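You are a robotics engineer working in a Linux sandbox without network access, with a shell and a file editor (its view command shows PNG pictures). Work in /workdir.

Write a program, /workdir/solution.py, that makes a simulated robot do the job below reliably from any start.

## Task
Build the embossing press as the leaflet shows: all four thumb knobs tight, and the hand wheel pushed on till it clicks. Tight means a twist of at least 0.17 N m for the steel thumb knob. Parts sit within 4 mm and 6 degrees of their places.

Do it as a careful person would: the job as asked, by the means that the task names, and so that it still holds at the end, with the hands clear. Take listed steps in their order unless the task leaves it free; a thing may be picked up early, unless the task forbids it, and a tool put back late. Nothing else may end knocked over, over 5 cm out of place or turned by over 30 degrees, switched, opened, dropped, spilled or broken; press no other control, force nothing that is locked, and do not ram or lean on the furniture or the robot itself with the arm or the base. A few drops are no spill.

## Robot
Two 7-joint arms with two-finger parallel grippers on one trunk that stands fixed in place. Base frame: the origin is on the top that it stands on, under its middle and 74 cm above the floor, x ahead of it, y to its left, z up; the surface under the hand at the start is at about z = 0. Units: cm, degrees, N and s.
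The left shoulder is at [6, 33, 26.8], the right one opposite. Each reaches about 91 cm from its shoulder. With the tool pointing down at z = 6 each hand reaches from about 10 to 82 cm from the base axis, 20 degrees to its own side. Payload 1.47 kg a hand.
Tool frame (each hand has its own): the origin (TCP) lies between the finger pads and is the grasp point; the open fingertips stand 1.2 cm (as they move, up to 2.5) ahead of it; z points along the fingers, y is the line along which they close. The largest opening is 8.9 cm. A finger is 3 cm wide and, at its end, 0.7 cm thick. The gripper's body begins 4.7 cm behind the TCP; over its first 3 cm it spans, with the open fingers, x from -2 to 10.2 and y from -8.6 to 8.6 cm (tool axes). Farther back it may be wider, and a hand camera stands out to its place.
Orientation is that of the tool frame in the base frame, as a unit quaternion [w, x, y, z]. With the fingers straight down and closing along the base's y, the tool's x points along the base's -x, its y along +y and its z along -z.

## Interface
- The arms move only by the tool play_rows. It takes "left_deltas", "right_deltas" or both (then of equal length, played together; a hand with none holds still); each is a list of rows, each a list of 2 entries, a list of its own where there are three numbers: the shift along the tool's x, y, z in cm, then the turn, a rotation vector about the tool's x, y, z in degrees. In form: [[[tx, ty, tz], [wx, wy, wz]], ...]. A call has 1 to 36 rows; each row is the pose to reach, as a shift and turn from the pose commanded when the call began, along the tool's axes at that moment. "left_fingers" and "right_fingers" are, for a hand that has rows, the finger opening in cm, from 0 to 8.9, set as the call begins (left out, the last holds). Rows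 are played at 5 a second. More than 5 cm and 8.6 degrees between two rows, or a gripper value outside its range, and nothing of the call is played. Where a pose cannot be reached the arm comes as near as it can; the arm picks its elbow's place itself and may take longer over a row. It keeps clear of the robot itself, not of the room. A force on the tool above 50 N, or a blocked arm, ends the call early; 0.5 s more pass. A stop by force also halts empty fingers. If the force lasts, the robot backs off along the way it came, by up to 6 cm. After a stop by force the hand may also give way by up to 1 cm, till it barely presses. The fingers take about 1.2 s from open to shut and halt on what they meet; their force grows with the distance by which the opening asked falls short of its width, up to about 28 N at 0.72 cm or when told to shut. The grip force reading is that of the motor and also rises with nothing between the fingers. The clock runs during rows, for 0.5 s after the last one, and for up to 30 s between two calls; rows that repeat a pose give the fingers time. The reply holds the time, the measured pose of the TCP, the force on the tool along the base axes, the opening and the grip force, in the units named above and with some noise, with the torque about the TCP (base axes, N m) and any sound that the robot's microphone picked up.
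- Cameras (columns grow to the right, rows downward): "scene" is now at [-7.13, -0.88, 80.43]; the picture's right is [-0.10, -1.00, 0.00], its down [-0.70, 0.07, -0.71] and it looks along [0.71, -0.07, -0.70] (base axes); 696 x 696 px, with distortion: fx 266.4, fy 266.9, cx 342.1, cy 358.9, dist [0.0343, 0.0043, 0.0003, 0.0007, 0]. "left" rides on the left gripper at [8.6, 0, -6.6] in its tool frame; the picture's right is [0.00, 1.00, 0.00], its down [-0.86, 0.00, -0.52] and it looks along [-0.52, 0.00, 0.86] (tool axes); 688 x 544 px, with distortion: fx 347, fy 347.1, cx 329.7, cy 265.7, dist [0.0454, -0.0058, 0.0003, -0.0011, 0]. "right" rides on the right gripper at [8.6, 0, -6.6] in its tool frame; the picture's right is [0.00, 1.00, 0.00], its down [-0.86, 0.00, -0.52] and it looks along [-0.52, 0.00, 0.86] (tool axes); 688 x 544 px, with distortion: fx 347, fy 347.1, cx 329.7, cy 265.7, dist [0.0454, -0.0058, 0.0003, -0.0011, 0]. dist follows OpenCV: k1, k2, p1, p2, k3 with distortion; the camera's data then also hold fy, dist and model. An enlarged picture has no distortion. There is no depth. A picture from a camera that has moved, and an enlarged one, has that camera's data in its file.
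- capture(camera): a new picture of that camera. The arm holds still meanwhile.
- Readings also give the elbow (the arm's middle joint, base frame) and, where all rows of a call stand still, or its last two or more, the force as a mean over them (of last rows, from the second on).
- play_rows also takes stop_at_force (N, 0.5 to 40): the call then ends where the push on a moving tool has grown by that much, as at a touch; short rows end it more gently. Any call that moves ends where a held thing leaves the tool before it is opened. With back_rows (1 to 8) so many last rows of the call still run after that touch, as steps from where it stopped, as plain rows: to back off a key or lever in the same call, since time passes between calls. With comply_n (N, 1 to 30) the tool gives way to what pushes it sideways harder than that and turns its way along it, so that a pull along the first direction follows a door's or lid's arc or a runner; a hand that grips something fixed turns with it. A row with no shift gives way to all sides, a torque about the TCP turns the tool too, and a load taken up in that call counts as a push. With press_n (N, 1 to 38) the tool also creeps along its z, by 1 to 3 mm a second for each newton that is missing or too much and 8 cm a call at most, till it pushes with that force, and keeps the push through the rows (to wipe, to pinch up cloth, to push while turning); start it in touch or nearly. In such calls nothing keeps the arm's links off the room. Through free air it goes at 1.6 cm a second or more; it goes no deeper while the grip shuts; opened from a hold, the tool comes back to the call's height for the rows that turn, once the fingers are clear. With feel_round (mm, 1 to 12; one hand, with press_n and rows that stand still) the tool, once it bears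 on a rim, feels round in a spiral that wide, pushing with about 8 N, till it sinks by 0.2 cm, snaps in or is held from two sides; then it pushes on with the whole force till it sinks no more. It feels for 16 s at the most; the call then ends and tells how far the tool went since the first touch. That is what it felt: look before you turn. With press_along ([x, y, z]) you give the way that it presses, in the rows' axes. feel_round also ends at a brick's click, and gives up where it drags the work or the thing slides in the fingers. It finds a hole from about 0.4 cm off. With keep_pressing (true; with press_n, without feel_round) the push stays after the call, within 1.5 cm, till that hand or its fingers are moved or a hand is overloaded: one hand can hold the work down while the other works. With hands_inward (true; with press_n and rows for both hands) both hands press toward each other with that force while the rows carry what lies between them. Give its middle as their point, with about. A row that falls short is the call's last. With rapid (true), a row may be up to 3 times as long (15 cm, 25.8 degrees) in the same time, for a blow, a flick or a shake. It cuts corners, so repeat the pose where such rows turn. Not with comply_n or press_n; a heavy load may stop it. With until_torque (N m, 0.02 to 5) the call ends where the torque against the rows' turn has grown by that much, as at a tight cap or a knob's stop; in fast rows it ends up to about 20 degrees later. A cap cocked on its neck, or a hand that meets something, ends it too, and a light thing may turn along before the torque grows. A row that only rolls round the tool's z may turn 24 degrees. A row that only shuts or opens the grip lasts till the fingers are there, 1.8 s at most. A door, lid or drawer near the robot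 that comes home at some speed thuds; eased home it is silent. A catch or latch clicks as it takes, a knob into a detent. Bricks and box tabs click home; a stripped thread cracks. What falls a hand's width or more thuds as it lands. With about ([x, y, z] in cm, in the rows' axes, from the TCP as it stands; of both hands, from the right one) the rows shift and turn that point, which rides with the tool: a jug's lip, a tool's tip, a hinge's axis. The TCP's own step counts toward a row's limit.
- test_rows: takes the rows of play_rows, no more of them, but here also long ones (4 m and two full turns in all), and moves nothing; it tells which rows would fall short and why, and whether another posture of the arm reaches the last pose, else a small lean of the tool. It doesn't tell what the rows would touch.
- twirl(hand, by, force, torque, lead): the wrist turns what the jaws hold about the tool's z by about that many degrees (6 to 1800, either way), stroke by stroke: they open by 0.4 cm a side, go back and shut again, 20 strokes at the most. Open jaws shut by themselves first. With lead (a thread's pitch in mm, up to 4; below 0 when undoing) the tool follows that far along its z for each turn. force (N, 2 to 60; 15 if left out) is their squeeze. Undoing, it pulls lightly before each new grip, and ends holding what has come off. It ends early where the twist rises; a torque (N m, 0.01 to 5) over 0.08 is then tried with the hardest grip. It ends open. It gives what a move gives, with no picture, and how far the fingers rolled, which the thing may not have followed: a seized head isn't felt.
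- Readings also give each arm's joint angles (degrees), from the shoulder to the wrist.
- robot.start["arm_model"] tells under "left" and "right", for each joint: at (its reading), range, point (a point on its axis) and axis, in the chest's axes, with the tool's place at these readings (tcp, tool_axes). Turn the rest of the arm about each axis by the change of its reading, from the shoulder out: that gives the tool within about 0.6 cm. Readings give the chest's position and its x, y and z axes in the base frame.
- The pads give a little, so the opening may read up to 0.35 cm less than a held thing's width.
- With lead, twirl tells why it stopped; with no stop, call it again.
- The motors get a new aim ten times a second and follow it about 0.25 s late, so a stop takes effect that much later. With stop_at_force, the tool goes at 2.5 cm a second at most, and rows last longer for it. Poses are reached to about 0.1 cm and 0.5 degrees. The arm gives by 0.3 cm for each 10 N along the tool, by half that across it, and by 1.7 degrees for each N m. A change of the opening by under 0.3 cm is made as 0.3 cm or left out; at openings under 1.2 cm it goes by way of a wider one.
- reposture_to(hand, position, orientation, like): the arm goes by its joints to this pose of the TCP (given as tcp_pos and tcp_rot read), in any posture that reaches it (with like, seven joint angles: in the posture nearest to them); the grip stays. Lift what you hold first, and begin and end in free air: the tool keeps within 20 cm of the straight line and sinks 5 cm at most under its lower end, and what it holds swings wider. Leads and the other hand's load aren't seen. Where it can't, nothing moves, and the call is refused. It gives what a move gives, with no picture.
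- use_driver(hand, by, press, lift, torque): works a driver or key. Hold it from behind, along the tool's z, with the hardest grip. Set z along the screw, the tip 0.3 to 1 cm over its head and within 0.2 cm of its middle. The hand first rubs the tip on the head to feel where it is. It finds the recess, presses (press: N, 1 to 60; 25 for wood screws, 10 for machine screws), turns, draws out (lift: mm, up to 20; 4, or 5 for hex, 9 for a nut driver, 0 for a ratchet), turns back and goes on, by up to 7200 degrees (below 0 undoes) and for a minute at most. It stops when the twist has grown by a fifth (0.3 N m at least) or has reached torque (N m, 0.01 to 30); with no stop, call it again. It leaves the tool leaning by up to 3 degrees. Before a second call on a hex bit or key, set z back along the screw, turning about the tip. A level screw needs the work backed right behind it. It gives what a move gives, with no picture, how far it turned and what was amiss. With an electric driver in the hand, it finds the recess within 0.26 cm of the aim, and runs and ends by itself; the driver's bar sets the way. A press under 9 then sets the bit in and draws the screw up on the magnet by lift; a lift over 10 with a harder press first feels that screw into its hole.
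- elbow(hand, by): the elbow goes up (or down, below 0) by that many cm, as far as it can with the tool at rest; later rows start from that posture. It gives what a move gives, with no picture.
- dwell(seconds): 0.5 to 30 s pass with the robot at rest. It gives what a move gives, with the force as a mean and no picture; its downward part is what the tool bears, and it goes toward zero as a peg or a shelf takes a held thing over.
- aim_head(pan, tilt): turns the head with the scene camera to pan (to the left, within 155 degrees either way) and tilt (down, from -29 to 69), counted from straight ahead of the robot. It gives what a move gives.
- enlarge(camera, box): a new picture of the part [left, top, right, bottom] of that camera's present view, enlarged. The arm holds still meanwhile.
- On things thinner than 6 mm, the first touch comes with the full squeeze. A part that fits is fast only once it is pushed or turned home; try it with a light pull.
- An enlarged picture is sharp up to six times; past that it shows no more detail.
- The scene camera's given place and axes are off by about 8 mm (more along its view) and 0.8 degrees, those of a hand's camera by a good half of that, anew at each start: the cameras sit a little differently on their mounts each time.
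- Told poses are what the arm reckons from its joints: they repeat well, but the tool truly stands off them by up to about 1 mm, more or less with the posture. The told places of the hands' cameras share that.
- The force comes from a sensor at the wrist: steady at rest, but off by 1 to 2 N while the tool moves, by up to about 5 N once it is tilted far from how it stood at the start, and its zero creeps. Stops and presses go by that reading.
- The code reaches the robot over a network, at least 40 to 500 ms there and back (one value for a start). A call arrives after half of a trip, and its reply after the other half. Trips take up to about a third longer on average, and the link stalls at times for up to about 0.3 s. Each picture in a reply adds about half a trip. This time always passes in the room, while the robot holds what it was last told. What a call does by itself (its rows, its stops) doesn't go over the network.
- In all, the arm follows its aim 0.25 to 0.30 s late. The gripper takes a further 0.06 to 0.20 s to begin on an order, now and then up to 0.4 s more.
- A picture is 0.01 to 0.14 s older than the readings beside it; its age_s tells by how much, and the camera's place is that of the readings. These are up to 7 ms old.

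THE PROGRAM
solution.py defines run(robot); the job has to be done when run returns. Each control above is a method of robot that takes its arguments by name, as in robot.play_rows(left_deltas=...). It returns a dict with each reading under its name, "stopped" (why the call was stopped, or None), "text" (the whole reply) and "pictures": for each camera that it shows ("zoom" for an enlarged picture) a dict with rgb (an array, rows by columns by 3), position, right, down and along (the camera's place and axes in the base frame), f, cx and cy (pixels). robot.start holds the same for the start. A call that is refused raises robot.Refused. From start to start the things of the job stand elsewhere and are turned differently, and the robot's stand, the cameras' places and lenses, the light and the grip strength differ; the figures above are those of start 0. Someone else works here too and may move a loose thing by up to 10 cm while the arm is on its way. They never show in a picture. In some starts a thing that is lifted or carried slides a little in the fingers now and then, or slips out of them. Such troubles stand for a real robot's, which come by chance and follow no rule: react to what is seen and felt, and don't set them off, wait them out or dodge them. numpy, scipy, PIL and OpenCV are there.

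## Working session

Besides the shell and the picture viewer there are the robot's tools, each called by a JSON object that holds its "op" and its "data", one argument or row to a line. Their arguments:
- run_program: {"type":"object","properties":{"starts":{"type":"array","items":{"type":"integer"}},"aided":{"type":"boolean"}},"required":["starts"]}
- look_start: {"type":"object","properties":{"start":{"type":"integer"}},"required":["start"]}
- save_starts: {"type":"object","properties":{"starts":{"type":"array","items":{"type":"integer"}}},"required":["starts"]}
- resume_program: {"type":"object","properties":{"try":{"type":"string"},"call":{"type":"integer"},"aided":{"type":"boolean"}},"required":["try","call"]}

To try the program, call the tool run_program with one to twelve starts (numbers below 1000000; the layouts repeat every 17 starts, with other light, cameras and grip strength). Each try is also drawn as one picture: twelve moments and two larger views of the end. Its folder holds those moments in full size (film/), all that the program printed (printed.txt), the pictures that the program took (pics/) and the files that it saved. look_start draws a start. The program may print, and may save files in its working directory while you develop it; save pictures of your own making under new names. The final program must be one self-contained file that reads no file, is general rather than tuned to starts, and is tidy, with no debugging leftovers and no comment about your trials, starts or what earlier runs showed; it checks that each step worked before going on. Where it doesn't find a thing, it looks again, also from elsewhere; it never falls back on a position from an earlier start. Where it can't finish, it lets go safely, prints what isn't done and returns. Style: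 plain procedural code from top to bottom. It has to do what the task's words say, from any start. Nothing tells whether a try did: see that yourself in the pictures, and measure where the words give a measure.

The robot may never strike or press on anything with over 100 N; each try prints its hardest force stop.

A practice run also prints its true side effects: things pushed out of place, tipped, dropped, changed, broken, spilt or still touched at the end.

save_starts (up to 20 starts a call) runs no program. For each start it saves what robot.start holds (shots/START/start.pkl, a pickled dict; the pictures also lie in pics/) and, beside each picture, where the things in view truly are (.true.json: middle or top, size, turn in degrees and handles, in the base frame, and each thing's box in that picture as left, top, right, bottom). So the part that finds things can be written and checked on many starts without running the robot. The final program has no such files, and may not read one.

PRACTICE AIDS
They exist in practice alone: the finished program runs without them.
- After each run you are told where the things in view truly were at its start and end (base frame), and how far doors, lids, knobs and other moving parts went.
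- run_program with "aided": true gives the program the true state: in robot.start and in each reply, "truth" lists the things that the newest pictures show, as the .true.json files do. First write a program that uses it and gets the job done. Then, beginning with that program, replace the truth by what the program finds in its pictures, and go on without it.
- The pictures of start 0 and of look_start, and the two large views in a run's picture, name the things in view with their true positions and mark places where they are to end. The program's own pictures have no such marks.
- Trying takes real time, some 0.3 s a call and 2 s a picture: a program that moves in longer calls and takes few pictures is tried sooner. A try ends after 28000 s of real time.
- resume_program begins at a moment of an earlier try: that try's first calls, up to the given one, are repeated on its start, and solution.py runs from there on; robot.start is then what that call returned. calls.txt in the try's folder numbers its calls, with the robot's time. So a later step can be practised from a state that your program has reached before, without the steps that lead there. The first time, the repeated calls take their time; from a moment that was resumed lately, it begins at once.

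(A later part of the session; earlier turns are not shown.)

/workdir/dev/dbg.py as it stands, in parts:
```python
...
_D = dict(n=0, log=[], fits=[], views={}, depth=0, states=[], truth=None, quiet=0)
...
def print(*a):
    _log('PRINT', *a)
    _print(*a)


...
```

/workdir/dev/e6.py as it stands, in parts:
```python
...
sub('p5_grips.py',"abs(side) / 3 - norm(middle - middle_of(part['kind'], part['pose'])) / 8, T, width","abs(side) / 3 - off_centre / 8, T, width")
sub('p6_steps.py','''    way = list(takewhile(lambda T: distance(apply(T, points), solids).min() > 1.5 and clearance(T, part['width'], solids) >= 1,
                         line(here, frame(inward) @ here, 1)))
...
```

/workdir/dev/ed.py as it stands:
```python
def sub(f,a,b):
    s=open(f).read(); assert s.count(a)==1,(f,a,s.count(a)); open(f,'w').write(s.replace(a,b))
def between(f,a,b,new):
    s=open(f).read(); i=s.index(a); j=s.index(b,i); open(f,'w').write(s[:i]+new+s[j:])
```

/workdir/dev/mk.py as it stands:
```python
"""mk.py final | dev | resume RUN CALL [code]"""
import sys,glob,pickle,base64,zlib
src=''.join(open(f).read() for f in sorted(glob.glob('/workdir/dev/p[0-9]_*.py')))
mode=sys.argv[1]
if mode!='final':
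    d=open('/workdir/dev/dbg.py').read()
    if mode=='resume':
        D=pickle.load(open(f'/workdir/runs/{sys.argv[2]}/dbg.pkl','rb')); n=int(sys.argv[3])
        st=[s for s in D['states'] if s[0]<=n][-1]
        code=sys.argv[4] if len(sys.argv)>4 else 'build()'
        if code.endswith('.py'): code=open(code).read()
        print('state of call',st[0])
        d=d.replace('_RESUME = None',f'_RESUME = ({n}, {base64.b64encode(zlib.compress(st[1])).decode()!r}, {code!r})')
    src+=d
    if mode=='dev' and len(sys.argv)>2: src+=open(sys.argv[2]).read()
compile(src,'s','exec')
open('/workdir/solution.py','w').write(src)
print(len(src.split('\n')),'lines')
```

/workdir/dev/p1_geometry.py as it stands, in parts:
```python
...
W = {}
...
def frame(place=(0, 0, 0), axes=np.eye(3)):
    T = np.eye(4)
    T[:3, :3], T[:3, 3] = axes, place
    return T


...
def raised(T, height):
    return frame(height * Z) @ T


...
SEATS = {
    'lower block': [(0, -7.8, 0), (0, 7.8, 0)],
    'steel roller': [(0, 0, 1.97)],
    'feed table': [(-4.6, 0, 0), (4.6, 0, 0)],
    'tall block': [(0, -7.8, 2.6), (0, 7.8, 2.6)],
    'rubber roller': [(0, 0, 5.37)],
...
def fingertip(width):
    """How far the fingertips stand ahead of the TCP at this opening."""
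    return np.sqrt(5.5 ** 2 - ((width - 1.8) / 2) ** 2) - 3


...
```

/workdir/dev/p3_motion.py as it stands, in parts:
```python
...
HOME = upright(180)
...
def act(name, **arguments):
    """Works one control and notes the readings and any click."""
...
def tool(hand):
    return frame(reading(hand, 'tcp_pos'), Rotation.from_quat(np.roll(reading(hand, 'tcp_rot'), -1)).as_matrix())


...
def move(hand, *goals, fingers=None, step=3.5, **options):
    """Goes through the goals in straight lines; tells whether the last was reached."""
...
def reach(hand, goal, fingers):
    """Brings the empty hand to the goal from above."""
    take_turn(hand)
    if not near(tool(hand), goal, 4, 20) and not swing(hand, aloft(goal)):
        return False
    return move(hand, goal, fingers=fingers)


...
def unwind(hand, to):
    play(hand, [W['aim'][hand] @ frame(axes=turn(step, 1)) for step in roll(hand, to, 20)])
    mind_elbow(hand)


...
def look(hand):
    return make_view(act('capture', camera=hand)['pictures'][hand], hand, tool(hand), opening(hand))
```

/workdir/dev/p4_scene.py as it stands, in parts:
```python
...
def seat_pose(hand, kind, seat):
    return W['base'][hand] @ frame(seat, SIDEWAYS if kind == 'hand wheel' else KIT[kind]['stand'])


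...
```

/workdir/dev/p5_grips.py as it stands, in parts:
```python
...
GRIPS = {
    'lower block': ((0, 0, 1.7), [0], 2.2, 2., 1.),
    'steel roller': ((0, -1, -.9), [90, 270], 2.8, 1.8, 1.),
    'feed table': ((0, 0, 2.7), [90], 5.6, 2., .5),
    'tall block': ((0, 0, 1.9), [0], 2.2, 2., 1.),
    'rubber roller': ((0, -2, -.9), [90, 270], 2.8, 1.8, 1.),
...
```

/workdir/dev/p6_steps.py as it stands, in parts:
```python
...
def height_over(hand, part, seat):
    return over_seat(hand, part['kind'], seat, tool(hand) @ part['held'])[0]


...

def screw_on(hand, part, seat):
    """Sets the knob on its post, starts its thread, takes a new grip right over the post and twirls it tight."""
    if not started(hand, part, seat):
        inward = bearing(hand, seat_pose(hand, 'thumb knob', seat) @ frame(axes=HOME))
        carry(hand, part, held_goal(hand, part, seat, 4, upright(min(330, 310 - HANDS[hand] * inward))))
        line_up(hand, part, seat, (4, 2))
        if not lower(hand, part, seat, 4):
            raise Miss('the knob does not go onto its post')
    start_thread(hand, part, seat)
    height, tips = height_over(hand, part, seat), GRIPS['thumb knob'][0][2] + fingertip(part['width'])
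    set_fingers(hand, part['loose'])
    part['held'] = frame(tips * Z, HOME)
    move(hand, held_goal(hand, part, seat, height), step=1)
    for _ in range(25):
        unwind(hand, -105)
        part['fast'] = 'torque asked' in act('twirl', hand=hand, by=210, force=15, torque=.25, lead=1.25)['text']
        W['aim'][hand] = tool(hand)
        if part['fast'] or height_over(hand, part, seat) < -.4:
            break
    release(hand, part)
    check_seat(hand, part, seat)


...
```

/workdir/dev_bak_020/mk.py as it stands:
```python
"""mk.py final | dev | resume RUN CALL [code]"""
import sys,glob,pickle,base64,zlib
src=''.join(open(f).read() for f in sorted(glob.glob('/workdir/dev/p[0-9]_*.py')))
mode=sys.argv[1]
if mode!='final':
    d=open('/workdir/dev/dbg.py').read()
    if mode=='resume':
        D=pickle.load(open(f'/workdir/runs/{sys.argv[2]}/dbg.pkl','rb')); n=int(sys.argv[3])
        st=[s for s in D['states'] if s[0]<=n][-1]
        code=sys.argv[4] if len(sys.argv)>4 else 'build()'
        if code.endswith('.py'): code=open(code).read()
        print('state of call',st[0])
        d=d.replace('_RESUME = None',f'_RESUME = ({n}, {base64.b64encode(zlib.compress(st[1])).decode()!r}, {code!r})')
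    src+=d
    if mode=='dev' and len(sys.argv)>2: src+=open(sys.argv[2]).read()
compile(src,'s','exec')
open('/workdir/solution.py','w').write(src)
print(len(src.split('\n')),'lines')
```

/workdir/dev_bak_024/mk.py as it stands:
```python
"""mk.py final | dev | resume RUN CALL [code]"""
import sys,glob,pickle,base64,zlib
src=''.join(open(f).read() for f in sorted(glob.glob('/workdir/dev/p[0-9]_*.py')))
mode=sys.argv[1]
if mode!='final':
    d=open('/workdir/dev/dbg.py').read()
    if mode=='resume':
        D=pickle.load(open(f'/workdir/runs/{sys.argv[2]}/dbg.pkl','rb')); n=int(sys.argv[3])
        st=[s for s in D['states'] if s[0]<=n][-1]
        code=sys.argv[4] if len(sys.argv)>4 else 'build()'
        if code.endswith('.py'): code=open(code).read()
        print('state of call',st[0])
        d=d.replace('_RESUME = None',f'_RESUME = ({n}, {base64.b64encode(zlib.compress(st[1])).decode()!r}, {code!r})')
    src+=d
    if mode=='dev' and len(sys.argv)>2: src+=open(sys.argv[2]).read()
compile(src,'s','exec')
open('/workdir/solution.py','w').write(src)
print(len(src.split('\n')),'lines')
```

```bash
cd /workdir/runs; grep -h "torque asked" 026*/log.txt | grep -o "rolled: [0-9.]*" | awk '{printf "%d ",$2}'; echo; cd ../dev; cat > x_tight2.py <<'E'
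_build = build


def build():
    keep = {k: SEATS.pop(k) for k in ('gear guard', 'hand wheel')}
    _build()
    out = {}
    for torques in ((.17, .21), (.25, .25, .3), (.36,), (.45,), (.6,)):
        for part in [p for p in W['parts'] if p['kind'] == 'thumb knob']:
            hand, seat = 'left', part['seat']
            tips = GRIPS['thumb knob'][0][2] + fingertip(2.42)
            goal = frame(seat_pose(hand, 'thumb knob', seat)[:3, 3] + tips * Z, HOME)
            reach(hand, raised(goal, 4), 3.6)

            def yaw():
                look(hand)
                t = min([t for t in _D['truth'] if 'knob' in t['name']], key=lambda t: norm(np.array(t['centre']) - goal[:3, 3]))
                return round(t['yaw']) % 360 if norm((t['centre'] - goal[:3, 3])[:2]) < 1 else None
            row = out.setdefault(seat, [])
            row.append(f'[{yaw()}]')
            move(hand, goal, step=1.5)
            for torque in torques:
                unwind(hand, -40)
                text = act('twirl', hand=hand, by=100, force=15, torque=torque, lead=1.25)['text']
                W['aim'][hand] = tool(hand)
                row.append(f"{yaw()}{'' if 'torque asked' in text else '?'}{'!' * ('heard' in text)}")
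            move(hand, raised(W['aim'][hand], 4))
    for seat in SEATS['thumb knob']:
        print('T', *out[seat])
E
python3 mk.py dev x_tight2.py
```

```text
45 68 40 30 47 49 31 68 44 44 64 57 68 68 20 20 41 45 21 68 21 20 21 61 37 46 50 30 44 68 65 58 55 44 30 68 30 30 37 41 47 63 20 68 44 45 46 31 
1938 lines
```

{"op": "run_program", "data": {
  "starts": [119,121,122,128,130],
  "aided": true
}}

```text
start 119: the program ran to its end; ended at 2228 s after 761 calls; force stops 0; side effects: none; picture: runs/027_start119/film.png
truly, at the start (base frame, cm): lower bearing block middle [55.0, -16.5, 2.8], turned 90.0 degrees; tall bearing block middle [55.0, -22.5, 3.2], turned 90.0 degrees; pressure block middle [55.0, -28.5, 2.1], turned 90.0 degrees; feed table middle [57.0, -5.5, 3.7], turned 90.0 degrees; lower bearing block middle [55.0, 20.5, 2.8], turned 90.0 degrees; tall bearing block middle [55.0, 26.5, 3.2], turned 90.0 degrees; pressure block middle [55.0, 32.5, 2.1], turned 90.0 degrees; feed table middle [57.0, 9.5, 3.7], turned 90.0 degrees; steel roller middle [44.1, -25.2, 3.9], turned 180.0 degrees; rubber roller middle [37.1, -24.4, 3.9], turned 180.0 degrees; press bridge middle [36.0, 25.5, 3.2], turned 90.0 degrees; gear guard middle [55.0, -34.5, 5.5], turned 90.0 degrees; steel thumb knob middle [45.5, 18.5, 2.4], turned 90.0 degrees; steel thumb knob middle [45.5, 24.1, 2.4], turned 90.0 degrees; steel thumb knob middle [45.5, 29.7, 2.4], turned 90.0 degrees; steel thumb knob middle [45.5, 35.3, 2.4], turned 90.0 degrees
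truly, at the end (base frame, cm): lower bearing block middle [41.6, -4.5, 4.0], turned 90.0 degrees; tall bearing block middle [41.5, -4.5, 7.0], turned 90.0 degrees; pressure block middle [41.4, -4.6, 9.3], turned 90.0 degrees; feed table middle [46.0, 3.2, 4.9], turned 90.0 degrees; lower bearing block middle [41.5, 11.1, 4.0], turned 90.0 degrees; tall bearing block middle [41.5, 11.0, 7.0], turned 90.0 degrees; pressure block middle [41.5, 11.1, 9.3], turned 91.0 degrees; feed table middle [36.9, 3.2, 4.9], turned 90.0 degrees; steel roller middle [41.6, 2.6, 4.7], turned -180.0 degrees; rubber roller middle [41.5, 3.3, 8.1], turned -180.0 degrees; press bridge middle [41.5, 3.1, 11.6], turned 90.0 degrees; gear guard middle [55.0, -34.5, 5.5], turned 90.0 degrees; steel thumb knob middle [38.9, -4.6, 11.5], turned 120.0 degrees; steel thumb knob middle [44.1, -4.6, 11.5], turned 164.0 degrees; steel thumb knob middle [38.9, 11.0, 11.5], turned 177.0 degrees; steel thumb knob middle [44.1, 11.0, 11.5], turned 141.0 degrees
T [134] 132 133 [133] 125 123 121 [121] 121 [121] 120 [120] 120?
T [176] 175 170 [170] 166 166 165 [165] 165 [165] 164 [164] 164?
T [188] 192 184 [184] 182 179 179? [179] 178? [178] 177? [177] 177?
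T [149] 150 150 [150] 146 144 143? [143] 142? [142] 142 [142] 141?
The press is built.
calls 761 real 4512 cpu 60

start 121: the program ran to its end; ended at 2031 s after 770 calls; force stops 0; side effects: none; picture: runs/027_start121/film.png
truly, at the start (base frame, cm): lower bearing block middle [55.0, -16.5, 2.8], turned 90.0 degrees; tall bearing block middle [55.0, -22.5, 3.2], turned 90.0 degrees; pressure block middle [55.0, -28.5, 2.1], turned 90.0 degrees; feed table middle [57.0, -5.5, 3.7], turned 90.0 degrees; lower bearing block middle [55.0, 20.5, 2.8], turned 90.0 degrees; tall bearing block middle [55.0, 26.5, 3.2], turned 90.0 degrees; pressure block middle [55.0, 32.5, 2.1], turned 90.0 degrees; feed table middle [57.0, 9.5, 3.7], turned 90.0 degrees; steel roller middle [44.1, -25.2, 3.9], turned 180.0 degrees; rubber roller middle [37.1, -24.4, 3.9], turned 180.0 degrees; press bridge middle [36.0, 25.5, 3.2], turned 90.0 degrees; gear guard middle [55.0, -34.5, 5.5], turned 90.0 degrees; steel thumb knob middle [45.5, 18.5, 2.4], turned 90.0 degrees; steel thumb knob middle [45.5, 24.1, 2.4], turned 90.0 degrees; steel thumb knob middle [45.5, 29.7, 2.4], turned 90.0 degrees; steel thumb knob middle [45.5, 35.3, 2.4], turned 90.0 degrees
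truly, at the end (base frame, cm): lower bearing block middle [41.5, -4.6, 4.0], turned 90.0 degrees; tall bearing block middle [41.5, -4.6, 7.0], turned 90.0 degrees; pressure block middle [41.6, -4.6, 9.3], turned 90.0 degrees; feed table middle [46.1, 3.1, 4.9], turned 90.0 degrees; lower bearing block middle [41.5, 11.0, 4.0], turned 90.0 degrees; tall bearing block middle [41.6, 11.0, 7.0], turned 90.0 degrees; pressure block middle [41.5, 11.0, 9.3], turned 90.0 degrees; feed table middle [36.9, 3.2, 4.9], turned 90.0 degrees; steel roller middle [41.5, 2.5, 4.7], turned 180.0 degrees; rubber roller middle [41.6, 3.5, 8.1], turned 180.0 degrees; press bridge middle [41.5, 3.1, 11.6], turned 90.0 degrees; gear guard middle [55.0, -34.5, 5.5], turned 90.0 degrees; steel thumb knob middle [38.9, -4.6, 11.5], turned 117.0 degrees; steel thumb knob middle [44.1, -4.6, 11.5], turned 162.0 degrees; steel thumb knob middle [38.9, 11.0, 11.5], turned 171.0 degrees; steel thumb knob middle [44.1, 11.0, 11.5], turned -171.0 degrees
T [131] 131 131 [131] 120 118 118? [118] 117 [117] 117? [117] 117?
T [172] 172 172 [172] 171 168 164 [164] 164 [164] 163? [163] 162?
T [183] 184 187 [187] 178 178 173 [173] 172? [172] 172 [172] 171?
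T [195] 195 194 [195] 194 190 190 [190] 189 [189] 189? [189] 189?
The press is built.
calls 770 real 4128 cpu 61

start 122: the program ran to its end; ended at 1916 s after 733 calls; force stops 0; side effects: none; picture: runs/027_start122/film.png
truly, at the start (base frame, cm): lower bearing block middle [55.0, -16.5, 2.8], turned 90.0 degrees; tall bearing block middle [55.0, -22.5, 3.2], turned 90.0 degrees; pressure block middle [55.0, -28.5, 2.1], turned 90.0 degrees; feed table middle [57.0, -5.5, 3.7], turned 90.0 degrees; lower bearing block middle [55.0, 20.5, 2.8], turned 90.0 degrees; tall bearing block middle [55.0, 26.5, 3.2], turned 90.0 degrees; pressure block middle [55.0, 32.5, 2.1], turned 90.0 degrees; feed table middle [57.0, 9.5, 3.7], turned 90.0 degrees; steel roller middle [44.1, -25.2, 3.9], turned 180.0 degrees; rubber roller middle [37.1, -24.4, 3.9], turned 180.0 degrees; press bridge middle [36.0, 25.5, 3.2], turned 90.0 degrees; gear guard middle [55.0, -34.5, 5.5], turned 90.0 degrees; steel thumb knob middle [45.5, 18.5, 2.4], turned 90.0 degrees; steel thumb knob middle [45.5, 24.1, 2.4], turned 90.0 degrees; steel thumb knob middle [45.5, 29.7, 2.4], turned 90.0 degrees; steel thumb knob middle [45.5, 35.3, 2.4], turned 90.0 degrees
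truly, at the end (base frame, cm): lower bearing block middle [41.5, -4.5, 4.0], turned 90.0 degrees; tall bearing block middle [41.5, -4.6, 7.0], turned 90.0 degrees; pressure block middle [41.5, -4.5, 9.3], turned 90.0 degrees; feed table middle [46.1, 3.3, 4.9], turned 90.0 degrees; lower bearing block middle [41.5, 11.0, 4.0], turned 90.0 degrees; tall bearing block middle [41.6, 11.0, 7.0], turned 90.0 degrees; pressure block middle [41.5, 11.0, 9.3], turned 90.0 degrees; feed table middle [36.9, 3.2, 4.9], turned 90.0 degrees; steel roller middle [41.5, 2.6, 4.7], turned -180.0 degrees; rubber roller middle [41.6, 3.4, 8.1], turned -180.0 degrees; press bridge middle [41.6, 3.1, 11.6], turned 90.0 degrees; gear guard middle [55.0, -34.5, 5.5], turned 90.0 degrees; steel thumb knob middle [38.9, -4.6, 11.5], turned 120.0 degrees; steel thumb knob middle [44.1, -4.6, 11.5], turned 123.0 degrees; steel thumb knob middle [38.9, 11.0, 11.5], turned -175.0 degrees; steel thumb knob middle [44.1, 11.0, 11.5], turned 144.0 degrees
T [134] 132 133 [133] 128 122 121 [121] 120 [120] 120 [120] 120?
T [133] 136 133 [134] 133 129 126 [126] 125? [125] 124? [124] 123?
T [199] 197 195 [195] 195 192 188 [188] 186? [186] 185? [185] 185?
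T [155] 160 157 [157] 154 151 150 [150] 146 [146] 145 [145] 144?
The press is built.
calls 733 real 4294 cpu 53

start 128: the program ran to its end; ended at 1933 s after 747 calls; force stops 0; side effects: none; picture: runs/027_start128/film.png
truly, at the start (base frame, cm): lower bearing block middle [55.0, -6.5, 2.8], turned 90.0 degrees; tall bearing block middle [55.0, -12.5, 3.2], turned 90.0 degrees; pressure block middle [55.0, -18.5, 2.1], turned 90.0 degrees; feed table middle [57.0, 4.5, 3.7], turned 90.0 degrees; lower bearing block middle [55.0, 30.5, 2.8], turned 90.0 degrees; tall bearing block middle [55.0, 36.5, 3.2], turned 90.0 degrees; pressure block middle [55.0, 42.5, 2.1], turned 90.0 degrees; feed table middle [57.0, 19.5, 3.7], turned 90.0 degrees; steel roller middle [44.1, -15.2, 3.9], turned 180.0 degrees; rubber roller middle [37.1, -14.4, 3.9], turned 180.0 degrees; press bridge middle [36.0, 35.5, 3.2], turned 90.0 degrees; gear guard middle [55.0, -24.5, 5.5], turned 90.0 degrees; steel thumb knob middle [45.5, 28.5, 2.4], turned 90.0 degrees; steel thumb knob middle [45.5, 34.1, 2.4], turned 90.0 degrees; steel thumb knob middle [45.5, 39.7, 2.4], turned 90.0 degrees; steel thumb knob middle [45.5, 45.3, 2.4], turned 90.0 degrees
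truly, at the end (base frame, cm): lower bearing block middle [41.4, 5.4, 4.0], turned 90.0 degrees; tall bearing block middle [41.5, 5.5, 7.0], turned 90.0 degrees; pressure block middle [41.5, 5.4, 9.3], turned 91.0 degrees; feed table middle [46.1, 13.1, 4.9], turned 90.0 degrees; lower bearing block middle [41.5, 20.9, 4.0], turned 90.0 degrees; tall bearing block middle [41.6, 21.0, 7.0], turned 90.0 degrees; pressure block middle [41.6, 20.9, 9.3], turned 90.0 degrees; feed table middle [36.9, 13.2, 4.9], turned 90.0 degrees; steel roller middle [41.5, 12.5, 4.7], turned 180.0 degrees; rubber roller middle [41.5, 13.3, 8.1], turned 180.0 degrees; press bridge middle [41.6, 13.3, 11.6], turned 90.0 degrees; gear guard middle [55.0, -24.5, 5.5], turned 90.0 degrees; steel thumb knob middle [38.9, 5.4, 11.5], turned 131.0 degrees; steel thumb knob middle [44.1, 5.4, 11.5], turned 131.0 degrees; steel thumb knob middle [38.9, 21.0, 11.5], turned 151.0 degrees; steel thumb knob middle [44.1, 21.0, 11.5], turned -176.0 degrees
T [145] 146 141 [142] 138 134 133 [133] 132? [132] 132? [132] 131?
T [144] 145 145 [145] 141 140 135 [135] 132 [132] 132? [132] 131?
T [166] 166 163 [163] 160 157 155 [156] 152? [153] 152? [152] 151?
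T [193] 193 189 [189] 188 187? 186? [186] 186? [186] 185? [185] 184?
The press is built.
calls 747 real 4788 cpu 57

start 130: the program ran to its end; ended at 2039 s after 747 calls; force stops 0; side effects: none; picture: runs/027_start130/film.png
truly, at the start (base frame, cm): lower bearing block middle [55.0, -16.5, 2.8], turned 90.0 degrees; tall bearing block middle [55.0, -22.5, 3.2], turned 90.0 degrees; pressure block middle [55.0, -28.5, 2.1], turned 90.0 degrees; feed table middle [57.0, -5.5, 3.7], turned 90.0 degrees; lower bearing block middle [55.0, 20.5, 2.8], turned 90.0 degrees; tall bearing block middle [55.0, 26.5, 3.2], turned 90.0 degrees; pressure block middle [55.0, 32.5, 2.1], turned 90.0 degrees; feed table middle [57.0, 9.5, 3.7], turned 90.0 degrees; steel roller middle [44.1, -25.2, 3.9], turned 180.0 degrees; rubber roller middle [37.1, -24.4, 3.9], turned 180.0 degrees; press bridge middle [36.0, 25.5, 3.2], turned 90.0 degrees; gear guard middle [55.0, -34.5, 5.5], turned 90.0 degrees; steel thumb knob middle [45.5, 18.5, 2.4], turned 90.0 degrees; steel thumb knob middle [45.5, 24.1, 2.4], turned 90.0 degrees; steel thumb knob middle [45.5, 29.7, 2.4], turned 90.0 degrees; steel thumb knob middle [45.5, 35.3, 2.4], turned 90.0 degrees
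truly, at the end (base frame, cm): lower bearing block middle [41.5, -4.5, 4.0], turned 90.0 degrees; tall bearing block middle [41.5, -4.6, 7.0], turned 90.0 degrees; pressure block middle [41.5, -4.6, 9.3], turned 90.0 degrees; feed table middle [46.1, 3.1, 4.9], turned 90.0 degrees; lower bearing block middle [41.5, 11.0, 4.0], turned 90.0 degrees; tall bearing block middle [41.6, 11.0, 7.0], turned 90.0 degrees; feed table middle [36.9, 3.1, 4.9], turned 90.0 degrees; steel roller middle [41.5, 2.5, 4.7], turned 180.0 degrees; rubber roller middle [41.5, 3.3, 8.1], turned -180.0 degrees; press bridge middle [41.6, 3.1, 11.6], turned 90.0 degrees; gear guard middle [55.0, -34.5, 5.5], turned 90.0 degrees; steel thumb knob middle [38.9, -4.6, 11.5], turned 121.0 degrees; steel thumb knob middle [44.1, -4.6, 11.5], turned 127.0 degrees; steel thumb knob middle [38.9, 11.0, 11.5], turned 177.0 degrees; steel thumb knob middle [44.1, 11.0, 11.5], turned -171.0 degrees; hand wheel middle [55.0, 37.8, 3.0], turned 90.0 degrees
T [135] 137 134 [134] 134 131 127 [127] 122? [122] 121? [121] 121?
T [139] 139 137 [137] 133 131 128? [128] 128 [128] 127? [127] 127?
T [192] 193 190 [190] 190 189 186 [186] 180 [180] 177? [178] 177?
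T [197] 196 199 [199] 196 193 191 [191] 191 [191] 190? [190] 189?
The press is built.
calls 747 real 4329 cpu 55
```

```bash
cd /workdir/dev; cat > e7.py <<'E'
exec(open('ed.py').read())
sub('p6_steps.py','''def screw_on(hand, part, seat):''','''def twirl(hand, by, torque):
    """Unwinds the wrist and turns the knob on by so many degrees; tells whether the twist rose to the torque."""
    unwind(hand, -by / 2)
    text = act('twirl', hand=hand, by=by, force=15, torque=torque, lead=1.25)['text']
    W['aim'][hand] = tool(hand)
    return 'torque asked' in text


def screw_on(hand, part, seat):''')
sub('p6_steps.py','''    """Sets the knob on its post, starts its thread, takes a new grip right over the post and twirls it tight."""
''','''    """Sets the knob on its post, starts its thread, takes a new grip right over the post and twirls it tight.

    The wrist reads the twist in peaks, so more and firmer strokes follow the first that reaches the torque.
    """
''')
sub('p6_steps.py','''        unwind(hand, -105)
        part['fast'] = 'torque asked' in act('twirl', hand=hand, by=210, force=15, torque=.25, lead=1.25)['text']
        W['aim'][hand] = tool(hand)
        if part['fast'] or height_over(hand, part, seat) < -.4:
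            break
''','''        part['fast'] = twirl(hand, 210, .25)
        if part['fast'] or height_over(hand, part, seat) < -.4:
            break
    for torque in (.28, .32) if part['fast'] else ():
        twirl(hand, 100, torque)
''')
E
python3 e7.py; python3 mk.py final; grep -n "def twirl" -A32 ../solution.py; grep -nE "open\(|pickle|truth|import " ../solution.py
```

```text
1742 lines
1599:def twirl(hand, by, torque):
1600-    """Unwinds the wrist and turns the knob on by so many degrees; tells whether the twist rose to the torque."""
1601-    unwind(hand, -by / 2)
1602-    text = act('twirl', hand=hand, by=by, force=15, torque=torque, lead=1.25)['text']
1603-    W['aim'][hand] = tool(hand)
1604-    return 'torque asked' in text
1605-
1606-
1607-def screw_on(hand, part, seat):
1608-    """Sets the knob on its post, starts its thread, takes a new grip right over the post and twirls it tight.
1609-
1610-    The wrist reads the twist in peaks, so more and firmer strokes follow the first that reaches the torque.
1611-    """
1612-    if not started(hand, part, seat):
1613-        inward = bearing(hand, seat_pose(hand, 'thumb knob', seat) @ frame(axes=HOME))
1614-        carry(hand, part, held_goal(hand, part, seat, 4, upright(min(330, 310 - HANDS[hand] * inward))))
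1615-        line_up(hand, part, seat, (4, 2))
1616-        if not lower(hand, part, seat, 4):
1617-            raise Miss('the knob does not go onto its post')
1618-    start_thread(hand, part, seat)
1619-    height, tips = height_over(hand, part, seat), GRIPS['thumb knob'][0][2] + fingertip(part['width'])
1620-    set_fingers(hand, part['loose'])
1621-    part['held'] = frame(tips * Z, HOME)
1622-    move(hand, held_goal(hand, part, seat, height), step=1)
1623-    for _ in range(25):
1624-        part['fast'] = twirl(hand, 210, .25)
1625-        if part['fast'] or height_over(hand, part, seat) < -.4:
1626-            break
1627-    for torque in (.28, .32) if part['fast'] else ():
1628-        twirl(hand, 100, torque)
1629-    release(hand, part)
1630-    check_seat(hand, part, seat)
1631-
6:from contextlib import suppress
7:from functools import cache
8:from itertools import takewhile
10:import cv2
11:import numpy as np
12:from numpy.linalg import inv, norm
13:from scipy.optimize import least_squares
14:from scipy.spatial.transform import Rotation
```

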